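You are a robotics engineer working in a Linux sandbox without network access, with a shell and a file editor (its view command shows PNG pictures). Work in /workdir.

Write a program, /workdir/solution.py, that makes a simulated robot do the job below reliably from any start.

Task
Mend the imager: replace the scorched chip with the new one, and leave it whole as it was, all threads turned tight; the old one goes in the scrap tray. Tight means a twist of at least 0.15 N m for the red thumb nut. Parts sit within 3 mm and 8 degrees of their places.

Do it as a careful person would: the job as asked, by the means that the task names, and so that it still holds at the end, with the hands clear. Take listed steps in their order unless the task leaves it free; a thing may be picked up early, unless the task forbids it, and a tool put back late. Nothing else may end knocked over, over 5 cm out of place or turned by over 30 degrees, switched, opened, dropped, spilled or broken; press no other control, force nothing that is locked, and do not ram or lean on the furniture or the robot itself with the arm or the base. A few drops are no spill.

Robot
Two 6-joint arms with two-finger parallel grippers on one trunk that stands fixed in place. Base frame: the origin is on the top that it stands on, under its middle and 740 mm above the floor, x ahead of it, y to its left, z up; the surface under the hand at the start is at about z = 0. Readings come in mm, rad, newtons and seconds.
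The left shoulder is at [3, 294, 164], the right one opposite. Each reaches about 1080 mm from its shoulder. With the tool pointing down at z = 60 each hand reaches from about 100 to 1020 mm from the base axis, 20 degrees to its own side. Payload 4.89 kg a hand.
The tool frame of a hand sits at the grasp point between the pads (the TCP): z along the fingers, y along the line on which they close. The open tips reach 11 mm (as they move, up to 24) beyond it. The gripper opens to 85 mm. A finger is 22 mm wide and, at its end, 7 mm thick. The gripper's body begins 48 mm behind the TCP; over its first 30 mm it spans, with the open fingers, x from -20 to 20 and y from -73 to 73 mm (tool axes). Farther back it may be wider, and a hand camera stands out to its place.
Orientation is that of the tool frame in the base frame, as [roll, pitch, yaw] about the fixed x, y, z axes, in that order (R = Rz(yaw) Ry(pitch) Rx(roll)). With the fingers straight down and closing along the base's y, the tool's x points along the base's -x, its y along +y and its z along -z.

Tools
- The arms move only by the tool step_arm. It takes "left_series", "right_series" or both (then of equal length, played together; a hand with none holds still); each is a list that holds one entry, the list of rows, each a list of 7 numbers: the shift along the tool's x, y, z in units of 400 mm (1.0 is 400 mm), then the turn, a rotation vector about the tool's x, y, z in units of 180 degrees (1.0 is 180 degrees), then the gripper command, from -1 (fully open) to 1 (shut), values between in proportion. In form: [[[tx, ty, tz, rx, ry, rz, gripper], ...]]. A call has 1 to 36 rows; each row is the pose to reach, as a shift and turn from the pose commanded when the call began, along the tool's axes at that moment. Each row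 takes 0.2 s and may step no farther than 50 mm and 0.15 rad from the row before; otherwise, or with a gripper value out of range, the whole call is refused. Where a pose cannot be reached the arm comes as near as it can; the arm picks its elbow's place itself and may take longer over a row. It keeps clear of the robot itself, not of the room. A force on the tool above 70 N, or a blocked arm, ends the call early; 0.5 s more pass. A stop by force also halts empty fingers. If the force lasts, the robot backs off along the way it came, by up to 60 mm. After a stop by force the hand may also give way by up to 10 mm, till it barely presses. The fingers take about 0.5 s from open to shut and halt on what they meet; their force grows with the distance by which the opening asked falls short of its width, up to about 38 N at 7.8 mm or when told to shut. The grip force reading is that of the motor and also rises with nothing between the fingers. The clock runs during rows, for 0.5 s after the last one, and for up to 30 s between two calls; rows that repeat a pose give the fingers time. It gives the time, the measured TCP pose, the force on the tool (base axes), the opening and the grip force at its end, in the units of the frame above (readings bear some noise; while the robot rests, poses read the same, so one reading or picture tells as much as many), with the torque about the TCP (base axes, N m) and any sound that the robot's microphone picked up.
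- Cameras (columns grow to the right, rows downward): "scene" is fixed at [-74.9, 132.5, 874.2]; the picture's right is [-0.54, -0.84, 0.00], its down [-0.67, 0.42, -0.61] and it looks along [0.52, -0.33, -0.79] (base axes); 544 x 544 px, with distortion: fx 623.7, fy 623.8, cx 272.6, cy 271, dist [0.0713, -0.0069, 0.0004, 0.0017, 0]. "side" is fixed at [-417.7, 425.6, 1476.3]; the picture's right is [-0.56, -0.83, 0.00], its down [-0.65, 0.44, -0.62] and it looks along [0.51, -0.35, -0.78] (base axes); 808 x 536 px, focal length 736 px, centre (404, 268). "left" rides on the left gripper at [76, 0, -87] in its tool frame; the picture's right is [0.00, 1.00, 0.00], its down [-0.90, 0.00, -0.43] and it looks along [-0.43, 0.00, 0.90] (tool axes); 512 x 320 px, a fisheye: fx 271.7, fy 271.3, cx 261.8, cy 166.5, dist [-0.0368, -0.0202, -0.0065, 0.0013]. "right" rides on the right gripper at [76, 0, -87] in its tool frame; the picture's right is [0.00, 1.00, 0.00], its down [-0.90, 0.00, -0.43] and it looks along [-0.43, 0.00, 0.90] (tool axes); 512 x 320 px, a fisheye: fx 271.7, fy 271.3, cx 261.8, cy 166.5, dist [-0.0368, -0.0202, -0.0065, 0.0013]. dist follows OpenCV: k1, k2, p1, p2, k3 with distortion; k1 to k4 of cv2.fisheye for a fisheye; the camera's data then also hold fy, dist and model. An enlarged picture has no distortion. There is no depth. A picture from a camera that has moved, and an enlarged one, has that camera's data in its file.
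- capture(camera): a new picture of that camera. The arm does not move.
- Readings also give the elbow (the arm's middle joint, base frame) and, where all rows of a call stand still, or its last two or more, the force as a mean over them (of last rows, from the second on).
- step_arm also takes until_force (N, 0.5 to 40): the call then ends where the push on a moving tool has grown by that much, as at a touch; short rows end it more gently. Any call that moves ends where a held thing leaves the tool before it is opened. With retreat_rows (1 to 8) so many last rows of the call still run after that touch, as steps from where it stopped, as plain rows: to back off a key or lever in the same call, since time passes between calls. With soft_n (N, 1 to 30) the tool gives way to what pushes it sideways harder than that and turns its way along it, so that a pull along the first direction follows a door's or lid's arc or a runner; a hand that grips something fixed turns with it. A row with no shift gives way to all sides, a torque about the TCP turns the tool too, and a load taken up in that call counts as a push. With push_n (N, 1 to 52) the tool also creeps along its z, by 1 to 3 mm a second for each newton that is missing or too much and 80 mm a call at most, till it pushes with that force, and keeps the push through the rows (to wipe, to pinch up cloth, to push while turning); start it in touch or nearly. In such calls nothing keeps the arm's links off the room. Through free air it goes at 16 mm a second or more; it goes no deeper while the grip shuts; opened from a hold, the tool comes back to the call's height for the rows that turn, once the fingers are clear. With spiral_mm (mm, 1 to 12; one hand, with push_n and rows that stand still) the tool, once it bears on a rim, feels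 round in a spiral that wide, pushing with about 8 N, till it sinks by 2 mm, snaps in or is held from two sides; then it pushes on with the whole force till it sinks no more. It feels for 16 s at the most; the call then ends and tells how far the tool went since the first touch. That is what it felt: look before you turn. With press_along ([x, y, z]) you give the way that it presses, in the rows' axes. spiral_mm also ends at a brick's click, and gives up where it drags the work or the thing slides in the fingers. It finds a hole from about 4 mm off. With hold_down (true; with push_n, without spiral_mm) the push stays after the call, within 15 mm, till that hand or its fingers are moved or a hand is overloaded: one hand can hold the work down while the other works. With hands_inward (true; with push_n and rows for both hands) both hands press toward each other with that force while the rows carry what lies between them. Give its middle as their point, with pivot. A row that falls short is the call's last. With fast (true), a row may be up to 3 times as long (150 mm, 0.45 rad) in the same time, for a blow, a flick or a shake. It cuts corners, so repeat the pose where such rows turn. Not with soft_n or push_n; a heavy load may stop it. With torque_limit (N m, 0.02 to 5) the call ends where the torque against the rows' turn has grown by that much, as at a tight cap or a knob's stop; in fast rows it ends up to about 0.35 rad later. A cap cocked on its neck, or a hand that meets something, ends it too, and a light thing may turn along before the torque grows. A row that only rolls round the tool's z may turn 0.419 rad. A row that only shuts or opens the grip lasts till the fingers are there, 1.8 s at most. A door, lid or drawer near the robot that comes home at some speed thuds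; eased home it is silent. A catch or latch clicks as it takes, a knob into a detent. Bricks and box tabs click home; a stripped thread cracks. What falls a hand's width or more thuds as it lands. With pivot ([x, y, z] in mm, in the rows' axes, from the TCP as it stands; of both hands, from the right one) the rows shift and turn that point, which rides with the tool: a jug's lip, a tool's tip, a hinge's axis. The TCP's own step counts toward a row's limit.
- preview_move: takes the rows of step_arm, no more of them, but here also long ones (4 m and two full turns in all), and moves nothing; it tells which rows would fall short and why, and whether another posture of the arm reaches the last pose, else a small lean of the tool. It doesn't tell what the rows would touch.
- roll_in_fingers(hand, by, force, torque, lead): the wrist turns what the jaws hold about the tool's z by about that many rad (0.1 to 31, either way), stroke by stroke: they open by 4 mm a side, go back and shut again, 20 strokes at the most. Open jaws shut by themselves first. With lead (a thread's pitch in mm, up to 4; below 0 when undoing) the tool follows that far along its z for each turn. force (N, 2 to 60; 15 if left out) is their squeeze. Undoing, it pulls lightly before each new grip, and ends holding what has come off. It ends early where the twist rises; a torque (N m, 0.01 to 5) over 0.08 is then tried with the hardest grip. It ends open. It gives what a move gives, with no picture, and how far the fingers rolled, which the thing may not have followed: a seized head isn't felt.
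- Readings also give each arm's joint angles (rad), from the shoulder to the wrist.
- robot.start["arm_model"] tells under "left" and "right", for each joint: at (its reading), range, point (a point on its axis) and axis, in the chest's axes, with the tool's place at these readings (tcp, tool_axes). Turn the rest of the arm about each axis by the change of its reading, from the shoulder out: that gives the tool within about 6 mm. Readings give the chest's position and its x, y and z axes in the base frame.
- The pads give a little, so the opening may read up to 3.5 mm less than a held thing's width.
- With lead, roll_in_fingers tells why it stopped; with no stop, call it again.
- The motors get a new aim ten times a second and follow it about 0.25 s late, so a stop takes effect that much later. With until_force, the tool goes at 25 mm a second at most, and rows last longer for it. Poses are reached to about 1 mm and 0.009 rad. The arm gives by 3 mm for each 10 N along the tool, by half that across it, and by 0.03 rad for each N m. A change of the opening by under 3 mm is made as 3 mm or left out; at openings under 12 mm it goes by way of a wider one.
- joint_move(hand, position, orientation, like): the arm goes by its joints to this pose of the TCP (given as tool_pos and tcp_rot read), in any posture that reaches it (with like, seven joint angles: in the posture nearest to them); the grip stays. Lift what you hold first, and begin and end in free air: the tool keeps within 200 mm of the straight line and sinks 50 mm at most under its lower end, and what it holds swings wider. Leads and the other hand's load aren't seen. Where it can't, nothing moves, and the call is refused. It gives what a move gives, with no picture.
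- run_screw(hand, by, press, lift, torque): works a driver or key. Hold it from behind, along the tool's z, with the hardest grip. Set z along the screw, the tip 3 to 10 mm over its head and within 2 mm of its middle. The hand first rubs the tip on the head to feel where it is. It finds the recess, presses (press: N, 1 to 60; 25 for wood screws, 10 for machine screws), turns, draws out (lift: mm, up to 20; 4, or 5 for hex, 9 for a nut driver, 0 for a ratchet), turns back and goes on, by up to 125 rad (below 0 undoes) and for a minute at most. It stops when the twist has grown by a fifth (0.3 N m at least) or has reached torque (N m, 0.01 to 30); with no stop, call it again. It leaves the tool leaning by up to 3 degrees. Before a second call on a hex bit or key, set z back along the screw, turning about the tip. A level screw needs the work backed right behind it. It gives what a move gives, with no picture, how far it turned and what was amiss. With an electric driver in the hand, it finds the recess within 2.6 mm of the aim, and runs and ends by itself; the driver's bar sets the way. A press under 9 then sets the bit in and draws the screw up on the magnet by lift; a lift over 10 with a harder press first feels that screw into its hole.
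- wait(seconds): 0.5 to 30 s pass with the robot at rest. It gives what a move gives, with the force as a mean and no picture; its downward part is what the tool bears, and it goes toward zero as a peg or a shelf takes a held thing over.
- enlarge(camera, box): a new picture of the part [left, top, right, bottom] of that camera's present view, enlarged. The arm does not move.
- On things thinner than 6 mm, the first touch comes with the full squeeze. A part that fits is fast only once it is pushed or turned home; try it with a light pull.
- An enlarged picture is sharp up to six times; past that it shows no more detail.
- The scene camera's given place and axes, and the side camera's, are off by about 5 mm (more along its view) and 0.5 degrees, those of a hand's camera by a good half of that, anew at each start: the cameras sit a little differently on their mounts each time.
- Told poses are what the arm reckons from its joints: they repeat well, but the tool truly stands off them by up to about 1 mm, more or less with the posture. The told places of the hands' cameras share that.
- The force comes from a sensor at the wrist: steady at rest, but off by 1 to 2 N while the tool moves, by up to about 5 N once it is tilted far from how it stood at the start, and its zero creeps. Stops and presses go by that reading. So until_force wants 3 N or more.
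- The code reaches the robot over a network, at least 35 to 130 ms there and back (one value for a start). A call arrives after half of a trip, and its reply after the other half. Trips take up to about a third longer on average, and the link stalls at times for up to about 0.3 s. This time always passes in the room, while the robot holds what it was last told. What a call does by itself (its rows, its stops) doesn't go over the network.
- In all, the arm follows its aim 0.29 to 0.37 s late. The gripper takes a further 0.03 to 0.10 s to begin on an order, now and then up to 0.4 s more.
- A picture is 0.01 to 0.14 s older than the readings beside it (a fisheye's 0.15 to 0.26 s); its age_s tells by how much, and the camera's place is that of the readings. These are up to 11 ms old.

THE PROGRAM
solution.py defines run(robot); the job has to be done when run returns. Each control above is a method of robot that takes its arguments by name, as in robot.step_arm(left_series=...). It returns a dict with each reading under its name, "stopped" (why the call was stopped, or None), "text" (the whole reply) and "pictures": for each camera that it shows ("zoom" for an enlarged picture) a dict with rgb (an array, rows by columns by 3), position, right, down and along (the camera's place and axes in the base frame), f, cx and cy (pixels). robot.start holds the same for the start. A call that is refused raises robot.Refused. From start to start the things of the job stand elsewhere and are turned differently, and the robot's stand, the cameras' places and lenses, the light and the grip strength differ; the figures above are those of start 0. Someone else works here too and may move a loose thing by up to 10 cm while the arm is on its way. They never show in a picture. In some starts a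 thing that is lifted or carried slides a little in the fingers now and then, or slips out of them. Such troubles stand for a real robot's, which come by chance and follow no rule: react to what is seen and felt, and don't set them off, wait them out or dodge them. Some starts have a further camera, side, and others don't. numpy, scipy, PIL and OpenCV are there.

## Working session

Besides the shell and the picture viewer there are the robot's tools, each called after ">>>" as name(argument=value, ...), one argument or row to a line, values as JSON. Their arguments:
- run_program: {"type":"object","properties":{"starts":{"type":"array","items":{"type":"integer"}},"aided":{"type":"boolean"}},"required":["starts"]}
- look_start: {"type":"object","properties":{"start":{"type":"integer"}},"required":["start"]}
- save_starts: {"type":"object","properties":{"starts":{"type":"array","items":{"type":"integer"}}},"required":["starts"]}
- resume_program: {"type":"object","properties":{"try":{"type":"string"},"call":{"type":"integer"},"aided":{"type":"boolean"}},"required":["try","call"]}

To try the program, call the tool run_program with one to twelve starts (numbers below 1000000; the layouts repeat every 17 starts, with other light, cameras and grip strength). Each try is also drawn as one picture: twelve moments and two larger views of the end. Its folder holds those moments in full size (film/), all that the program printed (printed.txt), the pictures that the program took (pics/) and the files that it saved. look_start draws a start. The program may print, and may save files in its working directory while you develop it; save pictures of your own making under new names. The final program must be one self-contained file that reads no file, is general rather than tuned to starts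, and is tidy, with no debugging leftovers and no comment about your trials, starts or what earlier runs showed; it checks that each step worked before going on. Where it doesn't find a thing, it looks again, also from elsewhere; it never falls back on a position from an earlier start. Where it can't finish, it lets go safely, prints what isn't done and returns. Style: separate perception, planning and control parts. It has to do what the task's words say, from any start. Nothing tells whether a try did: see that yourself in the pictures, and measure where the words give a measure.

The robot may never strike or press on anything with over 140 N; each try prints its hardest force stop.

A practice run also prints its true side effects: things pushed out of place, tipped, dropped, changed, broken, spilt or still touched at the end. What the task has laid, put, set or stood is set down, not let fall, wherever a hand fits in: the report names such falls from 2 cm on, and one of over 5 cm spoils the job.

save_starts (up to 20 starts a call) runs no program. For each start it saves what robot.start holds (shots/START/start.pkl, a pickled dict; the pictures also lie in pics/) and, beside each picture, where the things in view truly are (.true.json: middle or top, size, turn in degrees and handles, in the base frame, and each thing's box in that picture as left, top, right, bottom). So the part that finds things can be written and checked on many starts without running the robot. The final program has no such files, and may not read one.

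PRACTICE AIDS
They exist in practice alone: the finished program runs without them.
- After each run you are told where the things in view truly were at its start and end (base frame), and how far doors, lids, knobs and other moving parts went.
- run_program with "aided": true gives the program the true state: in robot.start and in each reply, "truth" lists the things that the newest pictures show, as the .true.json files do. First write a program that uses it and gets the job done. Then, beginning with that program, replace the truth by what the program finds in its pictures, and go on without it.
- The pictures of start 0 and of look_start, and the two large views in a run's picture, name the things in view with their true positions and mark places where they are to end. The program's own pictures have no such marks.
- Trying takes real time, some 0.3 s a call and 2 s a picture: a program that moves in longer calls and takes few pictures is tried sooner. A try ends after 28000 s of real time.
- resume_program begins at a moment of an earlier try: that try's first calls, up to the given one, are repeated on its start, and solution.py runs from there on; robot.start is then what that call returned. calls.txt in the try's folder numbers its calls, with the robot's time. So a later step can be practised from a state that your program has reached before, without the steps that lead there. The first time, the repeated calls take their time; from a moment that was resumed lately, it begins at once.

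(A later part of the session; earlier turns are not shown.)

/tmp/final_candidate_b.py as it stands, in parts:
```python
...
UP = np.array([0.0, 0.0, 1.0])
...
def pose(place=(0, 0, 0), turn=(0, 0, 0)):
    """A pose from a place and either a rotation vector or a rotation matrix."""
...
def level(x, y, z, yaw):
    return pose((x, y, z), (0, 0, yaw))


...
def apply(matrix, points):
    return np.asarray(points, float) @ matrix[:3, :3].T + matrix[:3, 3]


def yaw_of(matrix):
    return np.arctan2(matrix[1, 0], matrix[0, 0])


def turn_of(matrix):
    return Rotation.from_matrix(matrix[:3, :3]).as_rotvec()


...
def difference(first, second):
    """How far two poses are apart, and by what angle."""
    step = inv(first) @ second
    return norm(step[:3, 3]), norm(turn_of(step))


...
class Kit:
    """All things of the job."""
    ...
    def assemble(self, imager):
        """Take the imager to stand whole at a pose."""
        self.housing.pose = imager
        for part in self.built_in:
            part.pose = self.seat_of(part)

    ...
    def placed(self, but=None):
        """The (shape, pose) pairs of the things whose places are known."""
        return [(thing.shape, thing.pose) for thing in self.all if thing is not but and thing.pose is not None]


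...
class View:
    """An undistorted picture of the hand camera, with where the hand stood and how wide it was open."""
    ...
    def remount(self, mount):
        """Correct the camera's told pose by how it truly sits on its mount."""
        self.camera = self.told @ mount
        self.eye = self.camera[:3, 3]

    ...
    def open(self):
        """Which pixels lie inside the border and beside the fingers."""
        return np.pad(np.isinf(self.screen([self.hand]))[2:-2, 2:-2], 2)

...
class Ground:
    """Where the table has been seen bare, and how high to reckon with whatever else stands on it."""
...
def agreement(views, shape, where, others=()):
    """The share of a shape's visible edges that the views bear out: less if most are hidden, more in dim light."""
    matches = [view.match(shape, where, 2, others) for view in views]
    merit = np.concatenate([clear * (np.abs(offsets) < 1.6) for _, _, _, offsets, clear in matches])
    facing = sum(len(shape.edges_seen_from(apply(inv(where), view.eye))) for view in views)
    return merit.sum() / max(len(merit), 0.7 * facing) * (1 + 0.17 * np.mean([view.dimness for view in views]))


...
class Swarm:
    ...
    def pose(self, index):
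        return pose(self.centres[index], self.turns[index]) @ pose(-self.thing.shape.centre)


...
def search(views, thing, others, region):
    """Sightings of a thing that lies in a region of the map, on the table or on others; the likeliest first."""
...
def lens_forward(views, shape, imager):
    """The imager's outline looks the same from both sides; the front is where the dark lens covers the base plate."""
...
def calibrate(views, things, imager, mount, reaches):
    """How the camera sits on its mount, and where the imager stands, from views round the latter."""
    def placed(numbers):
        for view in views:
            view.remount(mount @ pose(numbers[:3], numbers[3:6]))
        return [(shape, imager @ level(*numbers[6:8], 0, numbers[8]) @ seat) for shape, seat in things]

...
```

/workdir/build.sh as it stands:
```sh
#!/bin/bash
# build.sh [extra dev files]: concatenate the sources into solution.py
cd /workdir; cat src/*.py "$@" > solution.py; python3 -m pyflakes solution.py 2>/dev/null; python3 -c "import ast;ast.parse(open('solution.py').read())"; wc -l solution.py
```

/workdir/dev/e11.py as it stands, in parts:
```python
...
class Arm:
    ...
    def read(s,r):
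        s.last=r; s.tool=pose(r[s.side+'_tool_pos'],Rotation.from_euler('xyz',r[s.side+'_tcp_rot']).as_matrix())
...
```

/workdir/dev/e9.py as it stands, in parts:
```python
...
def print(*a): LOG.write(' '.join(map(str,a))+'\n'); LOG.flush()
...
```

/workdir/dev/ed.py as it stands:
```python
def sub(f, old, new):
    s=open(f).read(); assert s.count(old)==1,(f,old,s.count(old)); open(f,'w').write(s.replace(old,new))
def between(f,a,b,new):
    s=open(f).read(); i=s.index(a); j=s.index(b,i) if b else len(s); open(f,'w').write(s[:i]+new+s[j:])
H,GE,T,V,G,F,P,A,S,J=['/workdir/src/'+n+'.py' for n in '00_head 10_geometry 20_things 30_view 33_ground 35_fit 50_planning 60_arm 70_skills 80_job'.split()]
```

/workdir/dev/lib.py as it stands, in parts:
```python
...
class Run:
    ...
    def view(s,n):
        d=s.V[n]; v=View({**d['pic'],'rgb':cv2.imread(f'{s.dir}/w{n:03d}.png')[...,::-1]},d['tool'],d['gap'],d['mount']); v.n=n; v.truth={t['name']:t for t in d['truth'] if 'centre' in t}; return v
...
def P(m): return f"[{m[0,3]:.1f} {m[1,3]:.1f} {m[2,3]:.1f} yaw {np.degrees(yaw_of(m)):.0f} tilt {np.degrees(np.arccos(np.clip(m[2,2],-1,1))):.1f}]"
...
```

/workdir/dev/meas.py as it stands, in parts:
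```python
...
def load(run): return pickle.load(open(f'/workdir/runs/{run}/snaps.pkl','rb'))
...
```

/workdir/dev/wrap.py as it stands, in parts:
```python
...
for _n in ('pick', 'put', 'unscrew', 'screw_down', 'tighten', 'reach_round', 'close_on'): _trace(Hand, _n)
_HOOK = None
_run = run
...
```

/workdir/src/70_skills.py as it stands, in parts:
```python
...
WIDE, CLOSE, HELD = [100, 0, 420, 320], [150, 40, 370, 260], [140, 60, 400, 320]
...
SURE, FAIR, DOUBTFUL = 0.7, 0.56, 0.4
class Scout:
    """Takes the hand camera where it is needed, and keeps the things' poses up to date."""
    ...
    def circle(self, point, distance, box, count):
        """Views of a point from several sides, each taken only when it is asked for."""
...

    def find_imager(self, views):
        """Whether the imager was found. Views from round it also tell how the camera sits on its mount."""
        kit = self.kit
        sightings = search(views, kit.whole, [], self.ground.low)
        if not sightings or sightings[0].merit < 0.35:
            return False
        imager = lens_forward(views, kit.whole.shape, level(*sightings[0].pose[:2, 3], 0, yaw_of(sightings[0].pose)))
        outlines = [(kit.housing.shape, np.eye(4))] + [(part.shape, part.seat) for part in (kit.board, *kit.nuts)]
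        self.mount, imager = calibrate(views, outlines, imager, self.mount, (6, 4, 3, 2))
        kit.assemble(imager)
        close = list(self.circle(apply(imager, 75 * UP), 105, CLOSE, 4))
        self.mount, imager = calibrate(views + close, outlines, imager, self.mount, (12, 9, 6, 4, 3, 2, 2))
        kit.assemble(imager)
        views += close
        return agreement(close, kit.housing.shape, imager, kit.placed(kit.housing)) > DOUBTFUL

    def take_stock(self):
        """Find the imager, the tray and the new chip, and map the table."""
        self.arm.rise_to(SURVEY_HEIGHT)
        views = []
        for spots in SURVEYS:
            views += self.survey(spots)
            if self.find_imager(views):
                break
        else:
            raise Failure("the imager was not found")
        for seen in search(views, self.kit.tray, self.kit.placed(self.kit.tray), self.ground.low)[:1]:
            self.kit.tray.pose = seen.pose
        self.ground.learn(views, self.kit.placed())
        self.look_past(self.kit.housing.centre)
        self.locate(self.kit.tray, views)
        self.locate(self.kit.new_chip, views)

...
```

View /workdir/pics/a.png

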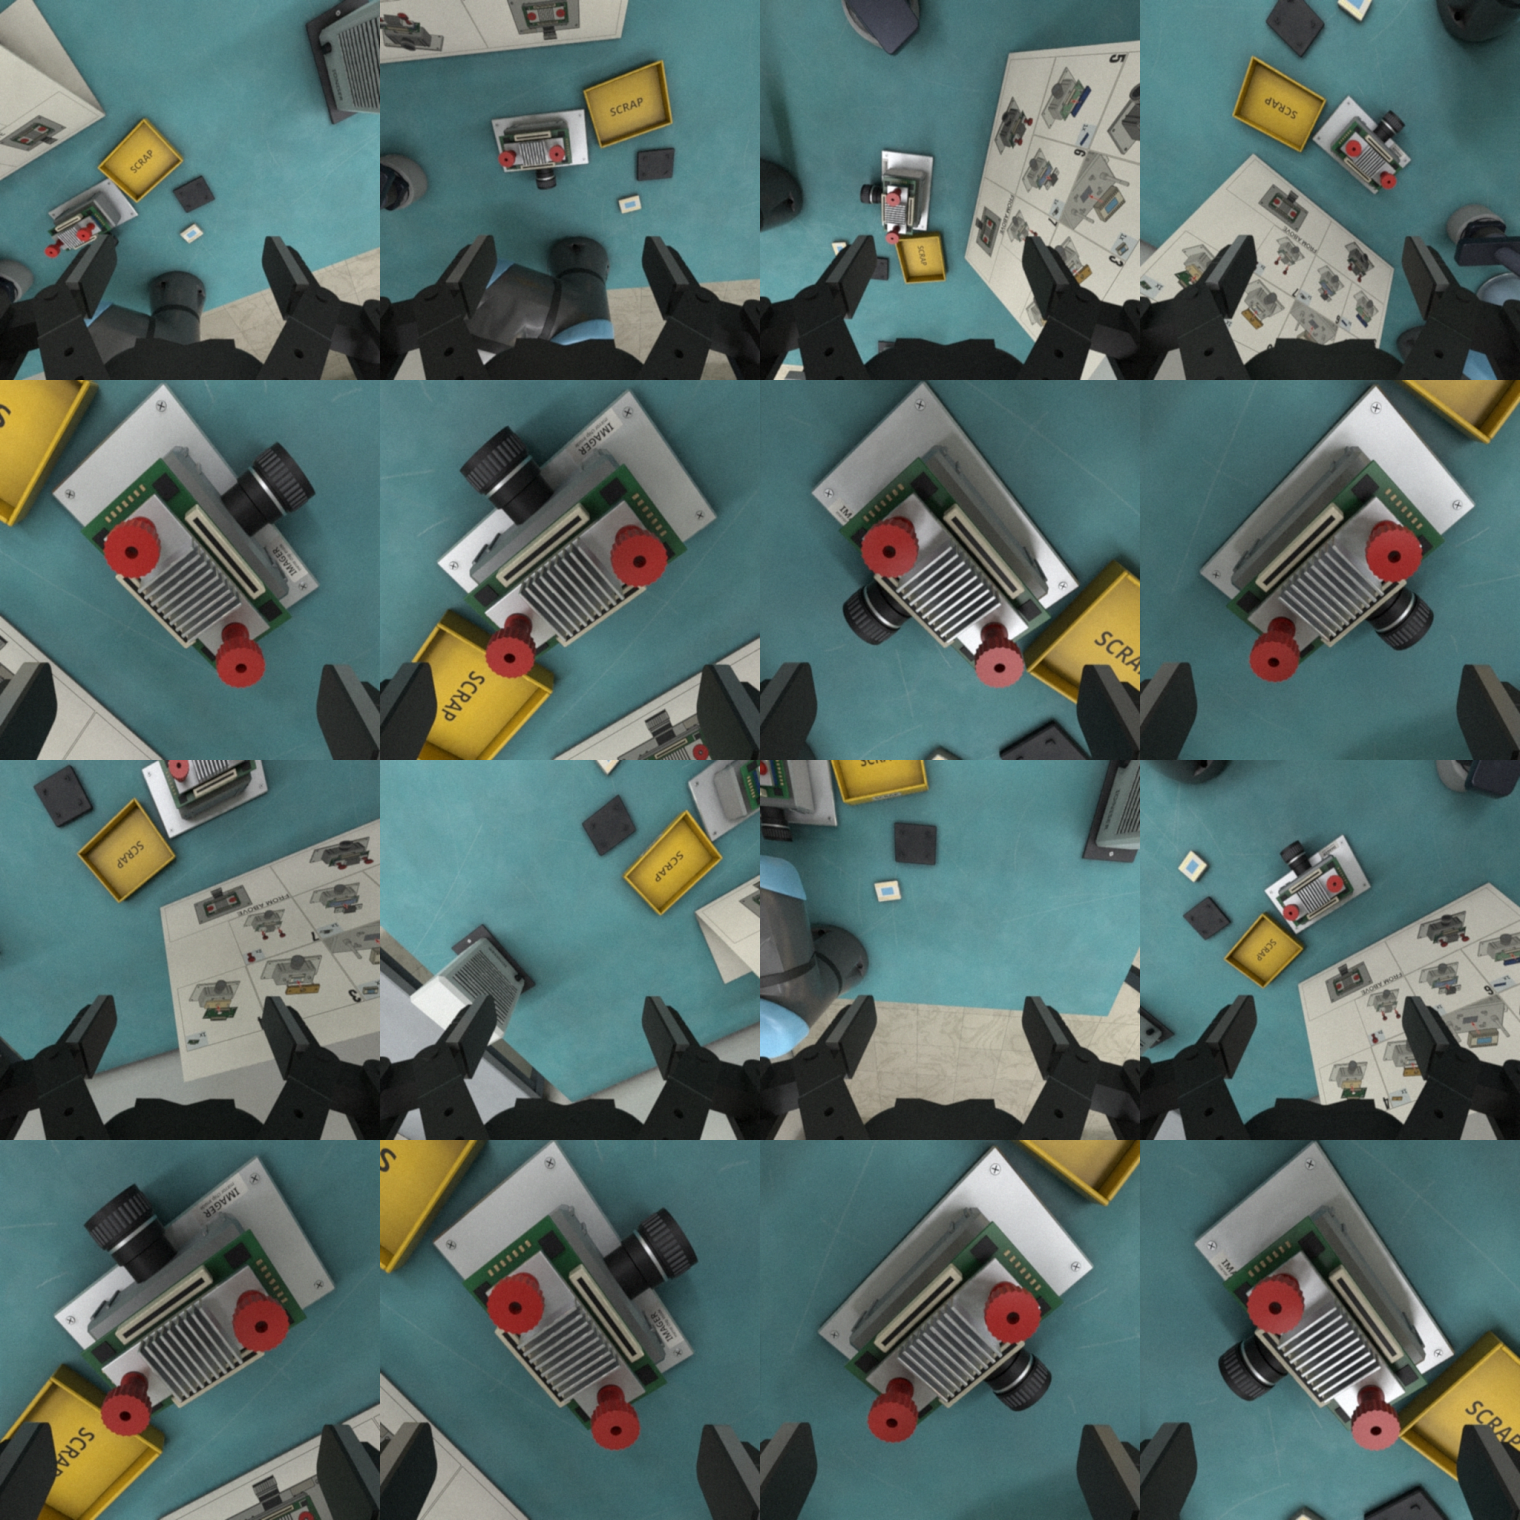

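```bash
cd /workdir && cat >> dev/lib.py <<'E'
CAM=pose((76,0,-87),Rotation.from_matrix(np.column_stack([[0,1,0],[-.9,0,-.43],[-.43,0,.9]])).as_matrix())
def plain_views(run):
    out=[]
    for f in sorted(glob.glob(f'/workdir/runs/{run}/pics/*_zoom.png'),key=lambda f:int(f.split('/')[-1].split('_')[0])):
        def mk(mount=np.eye(4),gap=85,f=f):
            d=json.load(open(f[:-3]+'json')); d['rgb']=cv2.imread(f)[...,::-1]
            told=pose(d['position'],Rotation.from_matrix(np.column_stack([d['right'],d['down'],d['along']])).as_matrix())
            return View(d,told@inv(CAM),gap,mount)
        out.append(mk)
    return out
E
cat > /tmp/t6.py <<'E'
exec(open('/workdir/dev/lib.py').read())
def stats(tag,views,close,im=None):
    kit=Kit(); g=Ground(np.array([60,-420.])); m0=0
    if im is None:
        s=search(views,kit.whole,[],g.low); m0=s[0].merit
        im=lens_forward(views,kit.whole.shape,level(*s[0].pose[:2,3],0,yaw_of(s[0].pose)))
        outl=[(kit.housing.shape,np.eye(4))]+[(p.shape,p.seat) for p in (kit.board,*kit.nuts)]
        m,im=calibrate(views,outl,im,np.eye(4),(6,4,3,2)); m,im=calibrate(views+close,outl,im,m,(12,9,6,4,3,2,2))
    kit.assemble(im)
    print(tag,P(im),f"m0 {m0:.2f}",' '.join(f"{t.name[:5]} {agreement(close,t.shape,t.pose,kit.placed(t)):.2f}" for t in (kit.housing,kit.board,kit.cooler,*kit.nuts)),f"whole {agreement(close,kit.whole.shape,im):.2f} grain {close[0].grain:.0f} dim {close[0].dimness:.2f}")
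for s in range(1003,1011):
    V=[m() for m in plain_views(f'045_start{s}')[:8]]; stats(s,V[:4],V[4:8])
for d in sorted(glob.glob('/workdir/runs/04[34]*')+glob.glob('/workdir/runs/03[1-4]*')):
    try: r=Run(d.split('/')[-1]); k=r.kit(9)
    except Exception: continue
    close=[r.view(n) for n in range(4,8)]
    for v in close: v.remount(r.V[9]['mount'])
    stats(d[-8:],None,close,k.housing.pose)
E
python3 /tmp/t6.py
```

```text
1003 [342.7 -99.7 0.0 yaw -90 tilt 0.0] m0 0.66 housi 0.51 drive 0.90 coole 0.88 thumb 0.79 thumb 0.85 whole 0.71 grain 67 dim 0.00
1004 [171.1 -111.8 0.0 yaw -45 tilt 0.0] m0 0.64 housi 0.48 drive 0.88 coole 0.78 thumb 0.79 thumb 0.78 whole 0.71 grain 87 dim 0.00
1005 [241.4 -111.4 0.0 yaw -45 tilt 0.0] m0 0.66 housi 0.50 drive 0.90 coole 0.76 thumb 0.78 thumb 0.75 whole 0.81 grain 71 dim 0.29
1006 [240.2 -181.1 0.0 yaw -45 tilt 0.0] m0 0.52 housi 0.28 drive 0.35 coole 0.37 thumb 0.16 thumb 0.12 whole 0.32 grain 52 dim 0.00
1007 [342.2 -99.9 0.0 yaw -90 tilt 0.0] m0 0.71 housi 0.52 drive 0.86 coole 0.84 thumb 0.80 thumb 0.81 whole 0.70 grain 86 dim 0.00
1008 [206.6 -146.9 0.0 yaw -45 tilt 0.0] m0 0.60 housi 0.48 drive 0.87 coole 0.83 thumb 0.83 thumb 0.82 whole 0.75 grain 72 dim 0.00
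1009 [241.5 -112.0 0.0 yaw -45 tilt 0.0] m0 0.66 housi 0.49 drive 0.88 coole 0.81 thumb 0.83 thumb 0.80 whole 0.73 grain 61 dim 0.00
1010 [242.2 -182.5 0.0 yaw -45 tilt 0.0] m0 0.56 housi 0.40 drive 0.77 coole 0.76 thumb 0.75 thumb 0.72 whole 0.57 grain 123 dim 0.00
3_start7 [241.7 -182.4 0.0 yaw -45 tilt 0.0] m0 0.00 housi 0.00 drive 0.00 coole 0.00 thumb 0.00 thumb 0.00 whole 0.00 grain 80 dim 0.00
_start12 [241.9 -182.6 0.0 yaw -45 tilt 0.0] m0 0.00 housi 0.59 drive 0.88 coole 0.90 thumb 0.79 thumb 0.71 whole 0.85 grain 85 dim 1.20
start221 [342.4 -101.0 0.0 yaw -90 tilt 0.0] m0 0.00 housi 0.55 drive 0.83 coole 0.80 thumb 0.75 thumb 0.73 whole 0.73 grain 98 dim 0.20
start303 [170.6 -111.9 0.0 yaw -45 tilt 0.0] m0 0.00 housi 0.52 drive 0.89 coole 0.79 thumb 0.79 thumb 0.77 whole 0.77 grain 84 dim 0.21
start313 [241.8 -183.7 0.0 yaw -45 tilt 0.0] m0 0.00 housi 0.55 drive 0.89 coole 0.79 thumb 0.78 thumb 0.77 whole 0.79 grain 62 dim 0.42
start337 [171.1 -111.8 0.0 yaw -45 tilt 0.0] m0 0.00 housi 0.57 drive 0.93 coole 0.84 thumb 0.83 thumb 0.78 whole 0.81 grain 62 dim 0.27
4_start6 [242.0 -112.0 0.0 yaw -45 tilt 0.0] m0 0.00 housi 0.49 drive 0.85 coole 0.81 thumb 0.81 thumb 0.81 whole 0.72 grain 84 dim 0.00
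_start12 [241.9 -182.4 0.0 yaw -45 tilt 0.0] m0 0.00 housi 0.59 drive 0.87 coole 0.89 thumb 0.79 thumb 0.72 whole 0.85 grain 84 dim 1.20
start221 [342.6 -101.1 0.0 yaw -90 tilt 0.0] m0 0.00 housi 0.53 drive 0.84 coole 0.78 thumb 0.76 thumb 0.71 whole 0.74 grain 98 dim 0.20
start303 [170.6 -111.9 0.0 yaw -45 tilt 0.0] m0 0.00 housi 0.51 drive 0.90 coole 0.79 thumb 0.79 thumb 0.80 whole 0.77 grain 83 dim 0.21
start313 [241.9 -183.7 0.0 yaw -45 tilt 0.0] m0 0.00 housi 0.55 drive 0.86 coole 0.80 thumb 0.76 thumb 0.73 whole 0.79 grain 62 dim 0.42
start400 [241.8 -182.4 0.0 yaw -45 tilt 0.0] m0 0.00 housi 0.51 drive 0.84 coole 0.79 thumb 0.80 thumb 0.77 whole 0.69 grain 92 dim 0.00
start401 [171.0 -111.7 0.0 yaw -45 tilt 0.0] m0 0.00 housi 0.49 drive 0.92 coole 0.80 thumb 0.81 thumb 0.78 whole 0.76 grain 61 dim 0.00
start402 [241.5 -182.6 0.0 yaw -45 tilt 0.0] m0 0.00 housi 0.47 drive 0.79 coole 0.69 thumb 0.70 thumb 0.70 whole 0.71 grain 99 dim 0.22
start403 [241.3 -182.5 0.0 yaw -45 tilt 0.0] m0 0.00 housi 0.55 drive 0.89 coole 0.81 thumb 0.84 thumb 0.82 whole 0.75 grain 72 dim 0.00
start404 [242.2 -182.8 0.0 yaw -45 tilt 0.0] m0 0.00 housi 0.46 drive 0.82 coole 0.79 thumb 0.79 thumb 0.76 whole 0.66 grain 91 dim 0.00
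start405 [170.9 -112.6 0.0 yaw -45 tilt 0.0] m0 0.00 housi 0.44 drive 0.87 coole 0.75 thumb 0.77 thumb 0.76 whole 0.70 grain 93 dim 0.00
start406 [342.4 -99.6 0.0 yaw -90 tilt 0.0] m0 0.00 housi 0.51 drive 0.89 coole 0.89 thumb 0.80 thumb 0.84 whole 0.71 grain 70 dim 0.00
start407 [241.4 -182.7 0.0 yaw -45 tilt 0.0] m0 0.00 housi 0.52 drive 0.88 coole 0.81 thumb 0.80 thumb 0.81 whole 0.72 grain 141 dim 0.00
start408 [341.7 -100.0 0.0 yaw -90 tilt 0.0] m0 0.00 housi 0.54 drive 0.90 coole 0.87 thumb 0.82 thumb 0.84 whole 0.73 grain 55 dim 0.00
start409 [171.5 -111.6 0.0 yaw -45 tilt 0.0] m0 0.00 housi 0.42 drive 0.85 coole 0.72 thumb 0.76 thumb 0.74 whole 0.69 grain 87 dim 0.00
start410 [242.1 -112.0 0.0 yaw -45 tilt 0.0] m0 0.00 housi 0.49 drive 0.86 coole 0.81 thumb 0.80 thumb 0.80 whole 0.72 grain 69 dim 0.00
```

```bash
cd /workdir && grep -h "calibrate" runs/0[2-4]*/log.txt | awk 'NR%2==0' | sed 's/.*-> //; s/\] \[[0-9. -]*yaw.*/]/' | sort -u | awk '{gsub(/[\[\]]/,""); print $1,$2,$3,$4,$5,$6}' | python3 -c "
import sys,numpy as np
a=np.array([[float(x) for x in l.split()] for l in sys.stdin]); print(len(a),a.std(0).round(4),np.abs(a).max(0))"
cat > /tmp/t7.py <<'E'
exec(open('/workdir/dev/lib.py').read())
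V=[m() for m in plain_views('045_start1006')[:8]]; views,close=V[:4],V[4:]
kit=Kit(); g=Ground(np.array([60,-420.]))
s=search(views,kit.whole,[],g.low); im=lens_forward(views,kit.whole.shape,level(*s[0].pose[:2,3],0,yaw_of(s[0].pose)))
outl=[(kit.housing.shape,np.eye(4))]+[(p.shape,p.seat) for p in (kit.board,*kit.nuts)]
def rep(m,im):
    kit.assemble(im)
    for v in V: v.remount(m)
    print(m[:3,3].round(1),turn_of(m).round(4),P(im),[round(agreement(close,t.shape,t.pose,kit.placed(t)),2) for t in (kit.board,*kit.nuts)],round(agreement(views,kit.whole.shape,im),2))
m=np.eye(4); rep(m,im)
for _ in range(3): m,im=calibrate(views,outl,im,m,(6,4,3,2)); rep(m,im)
m=np.eye(4); m,im=calibrate(views,outl,im,m,(6,4,3,2))
for _ in range(4): m,im=calibrate(V,outl,im,m,(12,9,6,4,3,2,2)); rep(m,im)
E
python3 /tmp/t7.py
```

```text
39 [1.2571 1.4395 2.2933 0.0029 0.0028 0.0023] [3.4e+00 4.4e+00 5.8e+00 8.3e-03 7.9e-03 5.1e-03]
[0. 0. 0.] [0. 0. 0.] [237.8 -176.9 0.0 yaw -45 tilt 0.0] [np.float64(0.33), np.float64(0.22), np.float64(0.19)] 0.52
[-3.1 -1.5 -2.9] [ 0.0017  0.0116 -0.0076] [237.9 -178.3 0.0 yaw -45 tilt 0.0] [np.float64(0.28), np.float64(0.13), np.float64(0.11)] 0.58
[-0.7 -3.9 -3. ] [ 0.0005  0.0099 -0.0086] [239.9 -179.0 0.0 yaw -45 tilt 0.0] [np.float64(0.29), np.float64(0.14), np.float64(0.12)] 0.68
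[ 2.6 -2.6 -2.1] [ 0.0016  0.0095 -0.0051] [241.2 -182.3 0.0 yaw -45 tilt 0.0] [np.float64(0.66), np.float64(0.49), np.float64(0.48)] 0.79
[-6.6  3.7 -1.7] [ 0.0158  0.0298 -0.0033] [240.9 -183.1 0.0 yaw -45 tilt 0.0] [np.float64(0.35), np.float64(0.13), np.float64(0.11)] 0.71
[-3.5  3.6 -0.5] [ 0.0175  0.0238 -0.001 ] [241.5 -182.3 0.0 yaw -45 tilt 0.0] [np.float64(0.45), np.float64(0.12), np.float64(0.1)] 0.75
[ 0.2  0.2 -1.2] [ 0.009   0.0153 -0.0033] [241.5 -182.4 0.0 yaw -45 tilt 0.0] [np.float64(0.53), np.float64(0.17), np.float64(0.19)] 0.79
[ 3.8 -3.  -1.9] [ 0.0007  0.0069 -0.0052] [241.5 -182.5 0.0 yaw -45 tilt 0.0] [np.float64(0.86), np.float64(0.83), np.float64(0.8)] 0.79
```

```bash
cd /workdir && cat > dev/t_cal.py <<'E'
exec(open('/workdir/dev/lib.py').read())
kit=Kit(); g=Ground(np.array([60,-420.]))
outl=[(kit.housing.shape,np.eye(4))]+[(p.shape,p.seat) for p in (kit.board,*kit.nuts)]
rough=[(kit.whole.shape,np.eye(4))]
def A(views,close,im):
    m,im=calibrate(views,outl,im,np.eye(4),(6,4,3,2)); return calibrate(views+close,outl,im,m,(12,9,6,4,3,2,2))
def B(views,close,im):
    m,im=calibrate(views,rough,im,np.eye(4),(12,12,9,9,6,6,4,3)); m,im=calibrate(views+close,rough,im,m,(18,12,9,6)); return calibrate(views+close,outl,im,m,(9,6,4,3,2,2))
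def C(views,close,im):
    m,im=calibrate(views,rough,im,np.eye(4),(12,12,9,9,6,6,4,4,3,2)); return calibrate(views+close,outl,im,m,(12,9,6,4,3,2,2))
def D(views,close,im):
    m,im=calibrate(views,outl,im,np.eye(4),(9,6,4,3)*3); return calibrate(views+close,outl,im,m,(12,9,6,4,3,2,2))
def sets():
    for s in range(1003,1011): yield s,[m() for m in plain_views(f'045_start{s}')[:8]]
    for d in sorted(glob.glob('/workdir/runs/04[34]*')): r=Run(d.split('/')[-1]); yield d[-3:],[r.view(n) for n in range(8)]
def score(V,m,im):
    kit.assemble(im)
    for v in V: v.remount(m)
    return min(agreement(V[4:],t.shape,t.pose,kit.placed(t)) for t in (kit.board,*kit.nuts))
rng=np.random.default_rng(int(sys.argv[1]))
for k,(tag,V) in enumerate(sets()):
    if k%2!=int(sys.argv[1])%2: continue
    def start():
        for v in V: v.remount(np.eye(4))
        s=search(V[:4],kit.whole,[],g.low); return s[0].merit,lens_forward(V[:4],kit.whole.shape,level(*s[0].pose[:2,3],0,yaw_of(s[0].pose)))
    m,im0=B(V[:4],V[4:],start()[1]); base=score(V,m,im0); true=[v.told@m for v in V]; out=f"{tag} {base:.2f}"
    for _ in range(2):
        e=pose(rng.normal(size=3)*(3,3,5),rng.normal(size=3)*0.006)
        for v,t in zip(V,true): v.told=t@inv(e)
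        m0,im=start(); out+=f" | {e[:3,3].round(0)} m0 {m0:.2f} d {difference(im,im0)[0]:.0f} {difference(im,im0)[1]:.1f}: "+' '.join(f"{score(V,*globals()[f](V[:4],V[4:],im)):.2f}" for f in sys.argv[2])
    print(out,flush=True)
E
(OMP_NUM_THREADS=1 python3 dev/t_cal.py 0 ABCD > /tmp/c0.txt & OMP_NUM_THREADS=1 python3 dev/t_cal.py 1 ABCD > /tmp/c1.txt; wait); cat /tmp/c0.txt /tmp/c1.txt
```

```text
1003 0.79 | [ 0. -0.  3.] m0 0.77 d 1 0.0: 0.79 0.79 0.79 0.79 | [ 4.  3. -4.] m0 0.56 d 2 0.0: 0.79 0.79 0.79 0.79
1005 0.75 | [-7. -1. -6.] m0 0.57 d 11 0.0: 0.15 0.75 0.75 0.26 | [ 1.  3. -1.] m0 0.77 d 1 0.0: 0.75 0.75 0.75 0.75
1007 0.80 | [ 3.  0. -4.] m0 0.61 d 1 0.0: 0.80 0.80 0.80 0.80 | [-3. -1. -1.] m0 0.55 d 2 0.0: 0.80 0.80 0.80 0.80
1009 0.80 | [-2. -0.  4.] m0 0.54 d 4 0.0: 0.59 0.80 0.80 0.80 | [4. 2. 1.] m0 0.63 d 9 0.0: 0.12 0.80 0.80 0.80
t12 0.72 | [5. 4. 2.] m0 0.62 d 9 3.1: 0.09 0.73 0.73 0.25 | [-4.  1.  2.] m0 0.54 d 7 0.0: 0.33 0.72 0.72 0.72
303 0.78 | [-1. -4.  9.] m0 0.75 d 2 0.0: 0.79 0.78 0.79 0.79 | [5. 4. 3.] m0 0.44 d 6 0.0: 0.07 0.15 0.13 0.07
400 0.77 | [ 3. -2.  9.] m0 0.58 d 4 0.0: 0.77 0.77 0.77 0.77 | [0. 6. 1.] m0 0.54 d 8 3.1: 0.10 0.78 0.78 0.78
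402 0.70 | [-4.  2.  3.] m0 0.53 d 4 0.0: 0.70 0.70 0.69 0.70 | [-1.  5. -2.] m0 0.55 d 4 0.0: 0.26 0.70 0.69 0.70
404 0.76 | [ 0. -2. -7.] m0 0.66 d 1 0.0: 0.76 0.76 0.76 0.76 | [-0. -3.  4.] m0 0.74 d 1 0.0: 0.76 0.76 0.76 0.76
406 0.80 | [-7.  1. -3.] m0 0.55 d 7 0.0: 0.25 0.80 0.80 0.80 | [ 2. -2.  7.] m0 0.50 d 5 0.0: 0.35 0.80 0.80 0.80
408 0.82 | [2. 3. 0.] m0 0.53 d 4 0.0: 0.43 0.82 0.82 0.82 | [-4.  1. -3.] m0 0.51 d 5 0.0: 0.21 0.82 0.82 0.82
410 0.80 | [ 1.  4. -0.] m0 0.66 d 5 0.0: 0.38 0.80 0.80 0.80 | [-7.  4.  2.] m0 0.49 d 4 0.0: 0.09 0.80 0.80 0.80
1004 0.78 | [1. 2. 2.] m0 0.48 d 7 0.0: 0.12 0.78 0.78 0.78 | [-2.  2.  2.] m0 0.68 d 0 0.0: 0.78 0.78 0.78 0.78
1006 0.81 | [-2. -0. -2.] m0 0.62 d 2 0.0: 0.81 0.81 0.81 0.81 | [-2. -1.  0.] m0 0.78 d 1 0.0: 0.81 0.81 0.81 0.81
1008 0.82 | [-8. -6. -1.] m0 0.54 d 8 0.0: 0.10 0.82 0.82 0.82 | [ 6. -3. -2.] m0 0.46 d 7 0.0: 0.10 0.82 0.82 0.82
1010 0.72 | [-2. -5.  1.] m0 0.52 d 7 0.0: 0.10 0.72 0.72 0.72 | [-0. -3. -0.] m0 0.59 d 2 0.0: 0.72 0.72 0.72 0.72
221 0.70 | [2. 3. 2.] m0 0.55 d 6 0.0: 0.44 0.70 0.70 0.70 | [ 3. -3.  5.] m0 0.62 d 1 0.0: 0.70 0.70 0.70 0.70
313 0.73 | [ 0.  1. -5.] m0 0.63 d 1 0.0: 0.73 0.73 0.73 0.73 | [ 1.  2. -8.] m0 0.64 d 2 0.0: 0.73 0.73 0.73 0.73
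401 0.78 | [-2.  2.  1.] m0 0.58 d 1 0.0: 0.78 0.78 0.78 0.78 | [-0. -1.  4.] m0 0.64 d 2 0.0: 0.78 0.78 0.78 0.78
403 0.82 | [ 3.  2. -3.] m0 0.69 d 3 0.0: 0.82 0.82 0.83 0.82 | [ 3.  1. -0.] m0 0.57 d 4 0.0: 0.82 0.82 0.83 0.82
405 0.76 | [-0.  0. -7.] m0 0.57 d 3 0.0: 0.76 0.76 0.76 0.76 | [-0.  2.  6.] m0 0.61 d 4 0.0: 0.76 0.76 0.76 0.76
407 0.80 | [ 5. -0. -3.] m0 0.60 d 5 0.0: 0.80 0.80 0.80 0.80 | [ 0.  0. -4.] m0 0.61 d 3 0.0: 0.80 0.80 0.80 0.80
409 0.75 | [  5.  -5. -12.] m0 0.35 d 7 0.0: 0.09 0.75 0.26 0.74 | [-4.  2. -4.] m0 0.43 d 3 0.0: 0.06 0.75 0.74 0.74
```

```bash
cd /workdir && python3 - <<'E'
exec(open('dev/ed.py').read())
s=open(S).read()
i=s.index('    def find_imager('); j=s.index('    def take_stock(')
s=s[:i]+'''    def find_imager(self, views):
        """Whether the imager was found. Views from round it also tell how the camera sits on its mount."""
        kit, coarse = self.kit, [(self.kit.whole.shape, np.eye(4))]
        for seen in search(views, kit.whole, [], self.ground.low)[:5]:
            imager = level(*seen.pose[:2, 3], 0, yaw_of(seen.pose))
            mount, imager = calibrate(views, coarse, imager, np.eye(4), (12, 12, 9, 9, 6, 6, 4, 3))
            if agreement(views, kit.whole.shape, imager) > FAIR:
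                break
        else:
            return False
        kit.assemble(imager)
        close = list(self.circle(apply(imager, 75 * UP), 105, CLOSE, 4))
        views += close
        plain = [kit.board, *kit.nuts]
        fine = [(kit.housing.shape, np.eye(4))] + [(part.shape, part.seat) for part in plain]
        mount, imager = calibrate(views, coarse, imager, mount, (18, 12, 9, 6))
        imager = lens_forward(views, kit.whole.shape, imager)
        self.mount, imager = calibrate(views, fine, imager, mount, (9, 6, 4, 3, 2, 2))
        kit.assemble(imager)
        return all(agreement(close, part.shape, part.pose, kit.placed(part)) > 0.5 for part in plain)

'''+s[j:]
open(S,'w').write(s)
E
cat > dev/t_cal2.py <<'E'
exec(open('/workdir/dev/lib.py').read())
def sets():
    for s in range(1003,1011): yield s,[m() for m in plain_views(f'045_start{s}')[:12 if s in (1006,1010) else 8]]
    for d in sorted(glob.glob('/workdir/runs/04[34]*')+glob.glob('/workdir/runs/02[5-9]*')):
        try: r=Run(d.split('/')[-1]); assert r.V[0]['poses'][0] is None and r.V[4]['poses'][0] is not None
        except Exception: continue
        yield d[-3:],[r.view(n) for n in range(8)]
_ag=agreement; LOG=[]
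def agreement(v,sh,w,o=()):
    r=_ag(v,sh,w,o)
    if sys._getframe(1).f_code.co_name!='refine': LOG.append(f'{r:.2f}')
    return r
def go(V):
    for v in V: v.remount(np.eye(4))
    sc=Scout(None,Kit(),Ground(np.array([60,-420.])),None); sc.circle=lambda *a:V[4:8]; LOG.clear()
    ok=sc.find_imager(V[:4]+V[8:]); return ok,sc.mount,sc.kit.housing.pose
rng=np.random.default_rng(int(sys.argv[1]))
for k,(tag,V) in enumerate(sets()):
    if k%2!=int(sys.argv[1])%2: continue
    ok,m,im0=go(V); true=[v.told@m for v in V]; out=f"{tag} {ok} {ok and round(np.degrees(yaw_of(im0)))} {' '.join(LOG)}"
    for _ in range(3*ok):
        e=pose(rng.normal(size=3)*(3,3,5),rng.normal(size=3)*0.006)
        for v,t in zip(V,true): v.told=t@inv(e)
        ok,_,im=go(V); good=ok and difference(im,im0)[0]<.3 and difference(im,im0)[1]<.01
        out+=f" | {'ok' if good else ('BAD',ok,e[:3,3].round(0))} {' '.join(LOG[:-3] if ok else LOG)}"
    print(out,flush=True)
E
(OMP_NUM_THREADS=1 python3 dev/t_cal2.py 0 > /tmp/c0.txt & OMP_NUM_THREADS=1 python3 dev/t_cal2.py 1 > /tmp/c1.txt; wait); cat /tmp/c0.txt /tmp/c1.txt
```

```text
1003 True -90 0.80 0.90 0.79 0.85 | ok 0.80 | ok 0.80 | ok 0.80
1005 True -45 0.78 0.90 0.78 0.75 | ok 0.78 | ok 0.78 | ok 0.78
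1007 True -90 0.75 0.86 0.80 0.81 | ok 0.75 | ok 0.75 | ok 0.75
1009 True -45 0.78 0.88 0.83 0.80 | ok 0.78 | ok 0.78 | ok 0.63
t11 True -45 0.82 0.87 0.83 0.84 | ok 0.82 | ok 0.82 | ok 0.82
t16 True -45 0.83 0.88 0.83 0.80 | ok 0.83 | ok 0.83 | ok 0.83
rt4 True -90 0.76 0.85 0.78 0.80 | ok 0.76 | ok 0.76 | ok 0.76
rt7 True -45 0.82 0.88 0.80 0.80 | ok 0.82 | ok 0.82 | ok 0.82
221 True -90 0.74 0.84 0.76 0.70 | ok 0.74 | ok 0.74 | ok 0.74
313 True -45 0.82 0.86 0.76 0.73 | ok 0.82 | ok 0.82 | ok 0.82
401 True -45 0.78 0.92 0.81 0.78 | ok 0.78 | ok 0.78 | ok 0.78
403 True -45 0.82 0.89 0.84 0.82 | ok 0.82 | ok 0.82 | ok 0.82
405 True -45 0.74 0.87 0.77 0.76 | ok 0.74 | ok 0.74 | ok 0.75
407 True -45 0.81 0.88 0.80 0.80 | ('BAD', False, array([-4., -4., -9.])) 0.56 0.27 | ok 0.81 | ok 0.81
409 True -45 0.71 0.85 0.76 0.75 | ok 0.71 | ok 0.70 | ok 0.70
1004 True -45 0.75 0.88 0.79 0.78 | ok 0.76 | ok 0.75 | ok 0.75
1006 True -45 0.79 0.86 0.83 0.81 | ok 0.79 | ok 0.79 | ok 0.79
1008 True -45 0.81 0.87 0.83 0.82 | ok 0.81 | ok 0.81 | ok 0.81
1010 True -45 0.74 0.77 0.74 0.72 | ok 0.74 | ok 0.74 | ok 0.74
t12 True -45 0.91 0.87 0.79 0.71 | ok 0.91 | ok 0.91 | ok 0.91
t18 True -45 0.80 0.91 0.83 0.82 | ok 0.80 | ok 0.80 | ok 0.79
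rt6 True -45 0.77 0.87 0.78 0.80 | ok 0.77 | ok 0.76 | ok 0.76
t12 True -45 0.89 0.87 0.79 0.72 | ok 0.89 | ok 0.89 | ok 0.89
303 True -45 0.80 0.90 0.78 0.80 | ok 0.80 | ok 0.80 | ok 0.80
400 True -45 0.79 0.84 0.80 0.77 | ok 0.79 | ok 0.79 | ok 0.79
402 True -45 0.77 0.79 0.70 0.70 | ok 0.77 | ok 0.77 | ok 0.77
404 True -45 0.80 0.82 0.79 0.76 | ok 0.80 | ok 0.80 | ok 0.80
406 True -90 0.80 0.89 0.80 0.84 | ok 0.80 | ok 0.80 | ok 0.80
408 True -90 0.78 0.90 0.82 0.84 | ok 0.78 | ok 0.78 | ok 0.78
410 True -45 0.78 0.86 0.80 0.80 | ok 0.79 | ok 0.78 | ok 0.79
```

```bash
cd /workdir && cat > dev/quality.py <<'E'
import glob,pickle,cv2,numpy as np
def q(rgb):
    f=rgb.astype('f4'); g=cv2.GaussianBlur(f,(0,0),0.9)
    sl=np.sqrt(sum((cv2.Sobel(g,cv2.CV_32F,1-k,k,scale=8)**2).sum(2) for k in (0,1)))
    L=np.log(cv2.GaussianBlur(f,(0,0),1.3)+14); tab=(L[...,0]-L[...,1]<-.15)&(abs(L[...,2]-L[...,1])<.25)
    tab=cv2.erode(tab.astype('u1'),np.ones((7,7)))>0
    noise=np.median(np.abs(f-cv2.GaussianBlur(f,(0,0),1.5))[tab])
    y=f.mean(2); gr=lambda im:np.hypot(cv2.Sobel(im,cv2.CV_32F,1,0),cv2.Sobel(im,cv2.CV_32F,0,1))
    a,b=gr(y),gr(cv2.GaussianBlur(y,(0,0),1.2)); top=b>np.percentile(b,99)
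    return np.median(sl[tab]),noise,np.median(a[top]/b[top]),np.median(f[tab][:,1])
R={}
for d in glob.glob('/workdir/shots/*/start.pkl'): R[int(d.split('/')[-2])]=q(pickle.load(open(d,'rb'))['pictures']['right']['rgb'])
for d in glob.glob('/workdir/runs/04[3-9]*/pics/000_right.png'): R[int(d.split('start')[1].split('/')[0])]=q(cv2.imread(d)[...,::-1])
A=np.array(list(R.values())); print(len(R),np.percentile(A,[0,10,50,90,100],axis=0).round(2))
f=lambda k:f"{k}:{np.round(R[k],2).tolist()}"
R={k:[round(float(x),2) for x in v] for k,v in R.items()}
print([f(k) for k in (1010,12,221,402,407,409)])
print('noise/bright',[f(k) for k in sorted(R,key=lambda k:-R[k][1]/R[k][3])[:8]])
print('blur',[f(k) for k in sorted(R,key=lambda k:R[k][2])[:8]])
print('both',[f(k) for k in sorted(R,key=lambda k:-R[k][1]/R[k][3]/(R[k][2]-1))[:10]])
print('bright',[f(k) for k in sorted(R,key=lambda k:-R[k][3])[:5]])
E
python3 dev/quality.py
```

```text
135 [[ 34.24   0.47   1.28  30.  ]
 [ 55.11   0.54   1.36  67.6 ]
 [ 77.89   0.85   1.47 135.  ]
 [102.26   1.31   1.64 163.  ]
 [134.79   1.63   1.71 211.  ]]
['1010:[109.42, 1.43, 1.35, 147.0]', '12:[70.2, 1.04, 1.36, 30.0]', '221:[80.5, 1.2, 1.6, 46.0]', '402:[78.42, 1.16, 1.39, 66.0]', '407:[134.79, 1.63, 1.67, 211.0]', '409:[77.89, 1.0, 1.29, 108.0]']
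noise/bright ['12:[70.2, 1.04, 1.36, 30.0]', '221:[80.5, 1.2, 1.6, 46.0]', '10:[72.52, 1.09, 1.5, 50.0]', '316:[79.6, 1.18, 1.3, 63.0]', '303:[60.66, 0.93, 1.48, 52.0]', '402:[78.42, 1.16, 1.39, 66.0]', '325:[62.97, 0.92, 1.41, 64.0]', '337:[42.9, 0.63, 1.57, 48.0]']
blur ['334:[76.41, 0.65, 1.28, 182.0]', '409:[77.89, 1.0, 1.29, 108.0]', '316:[79.6, 1.18, 1.3, 63.0]', '330:[102.23, 1.33, 1.31, 164.0]', '222:[67.86, 0.57, 1.31, 139.0]', '224:[106.25, 1.41, 1.32, 163.0]', '315:[44.67, 0.59, 1.33, 72.0]', '356:[76.45, 0.84, 1.34, 129.0]']
both ['12:[70.2, 1.04, 1.36, 30.0]', '316:[79.6, 1.18, 1.3, 63.0]', '402:[78.42, 1.16, 1.39, 66.0]', '10:[72.52, 1.09, 1.5, 50.0]', '221:[80.5, 1.2, 1.6, 46.0]', '303:[60.66, 0.93, 1.48, 52.0]', '325:[62.97, 0.92, 1.41, 64.0]', '409:[77.89, 1.0, 1.29, 108.0]', '305:[121.01, 1.53, 1.35, 154.0]', '314:[112.47, 1.49, 1.4, 133.0]']
bright ['407:[134.79, 1.63, 1.67, 211.0]', '334:[76.41, 0.65, 1.28, 182.0]', '1009:[71.8, 0.6, 1.46, 178.0]', '14:[93.71, 0.99, 1.48, 176.0]', '309:[80.05, 0.9, 1.46, 169.0]']
```

```bash
cd /workdir && sed -i "s/^_HOOK = None/_trace(_G, 'pad_ripple', after=lambda r, v, *a: f\"{r:.2f} views {len(v)}\")\n_HOOK = None/" dev/wrap.py && ./build.sh dev/wrap.py
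```

```text
1961 solution.py
```

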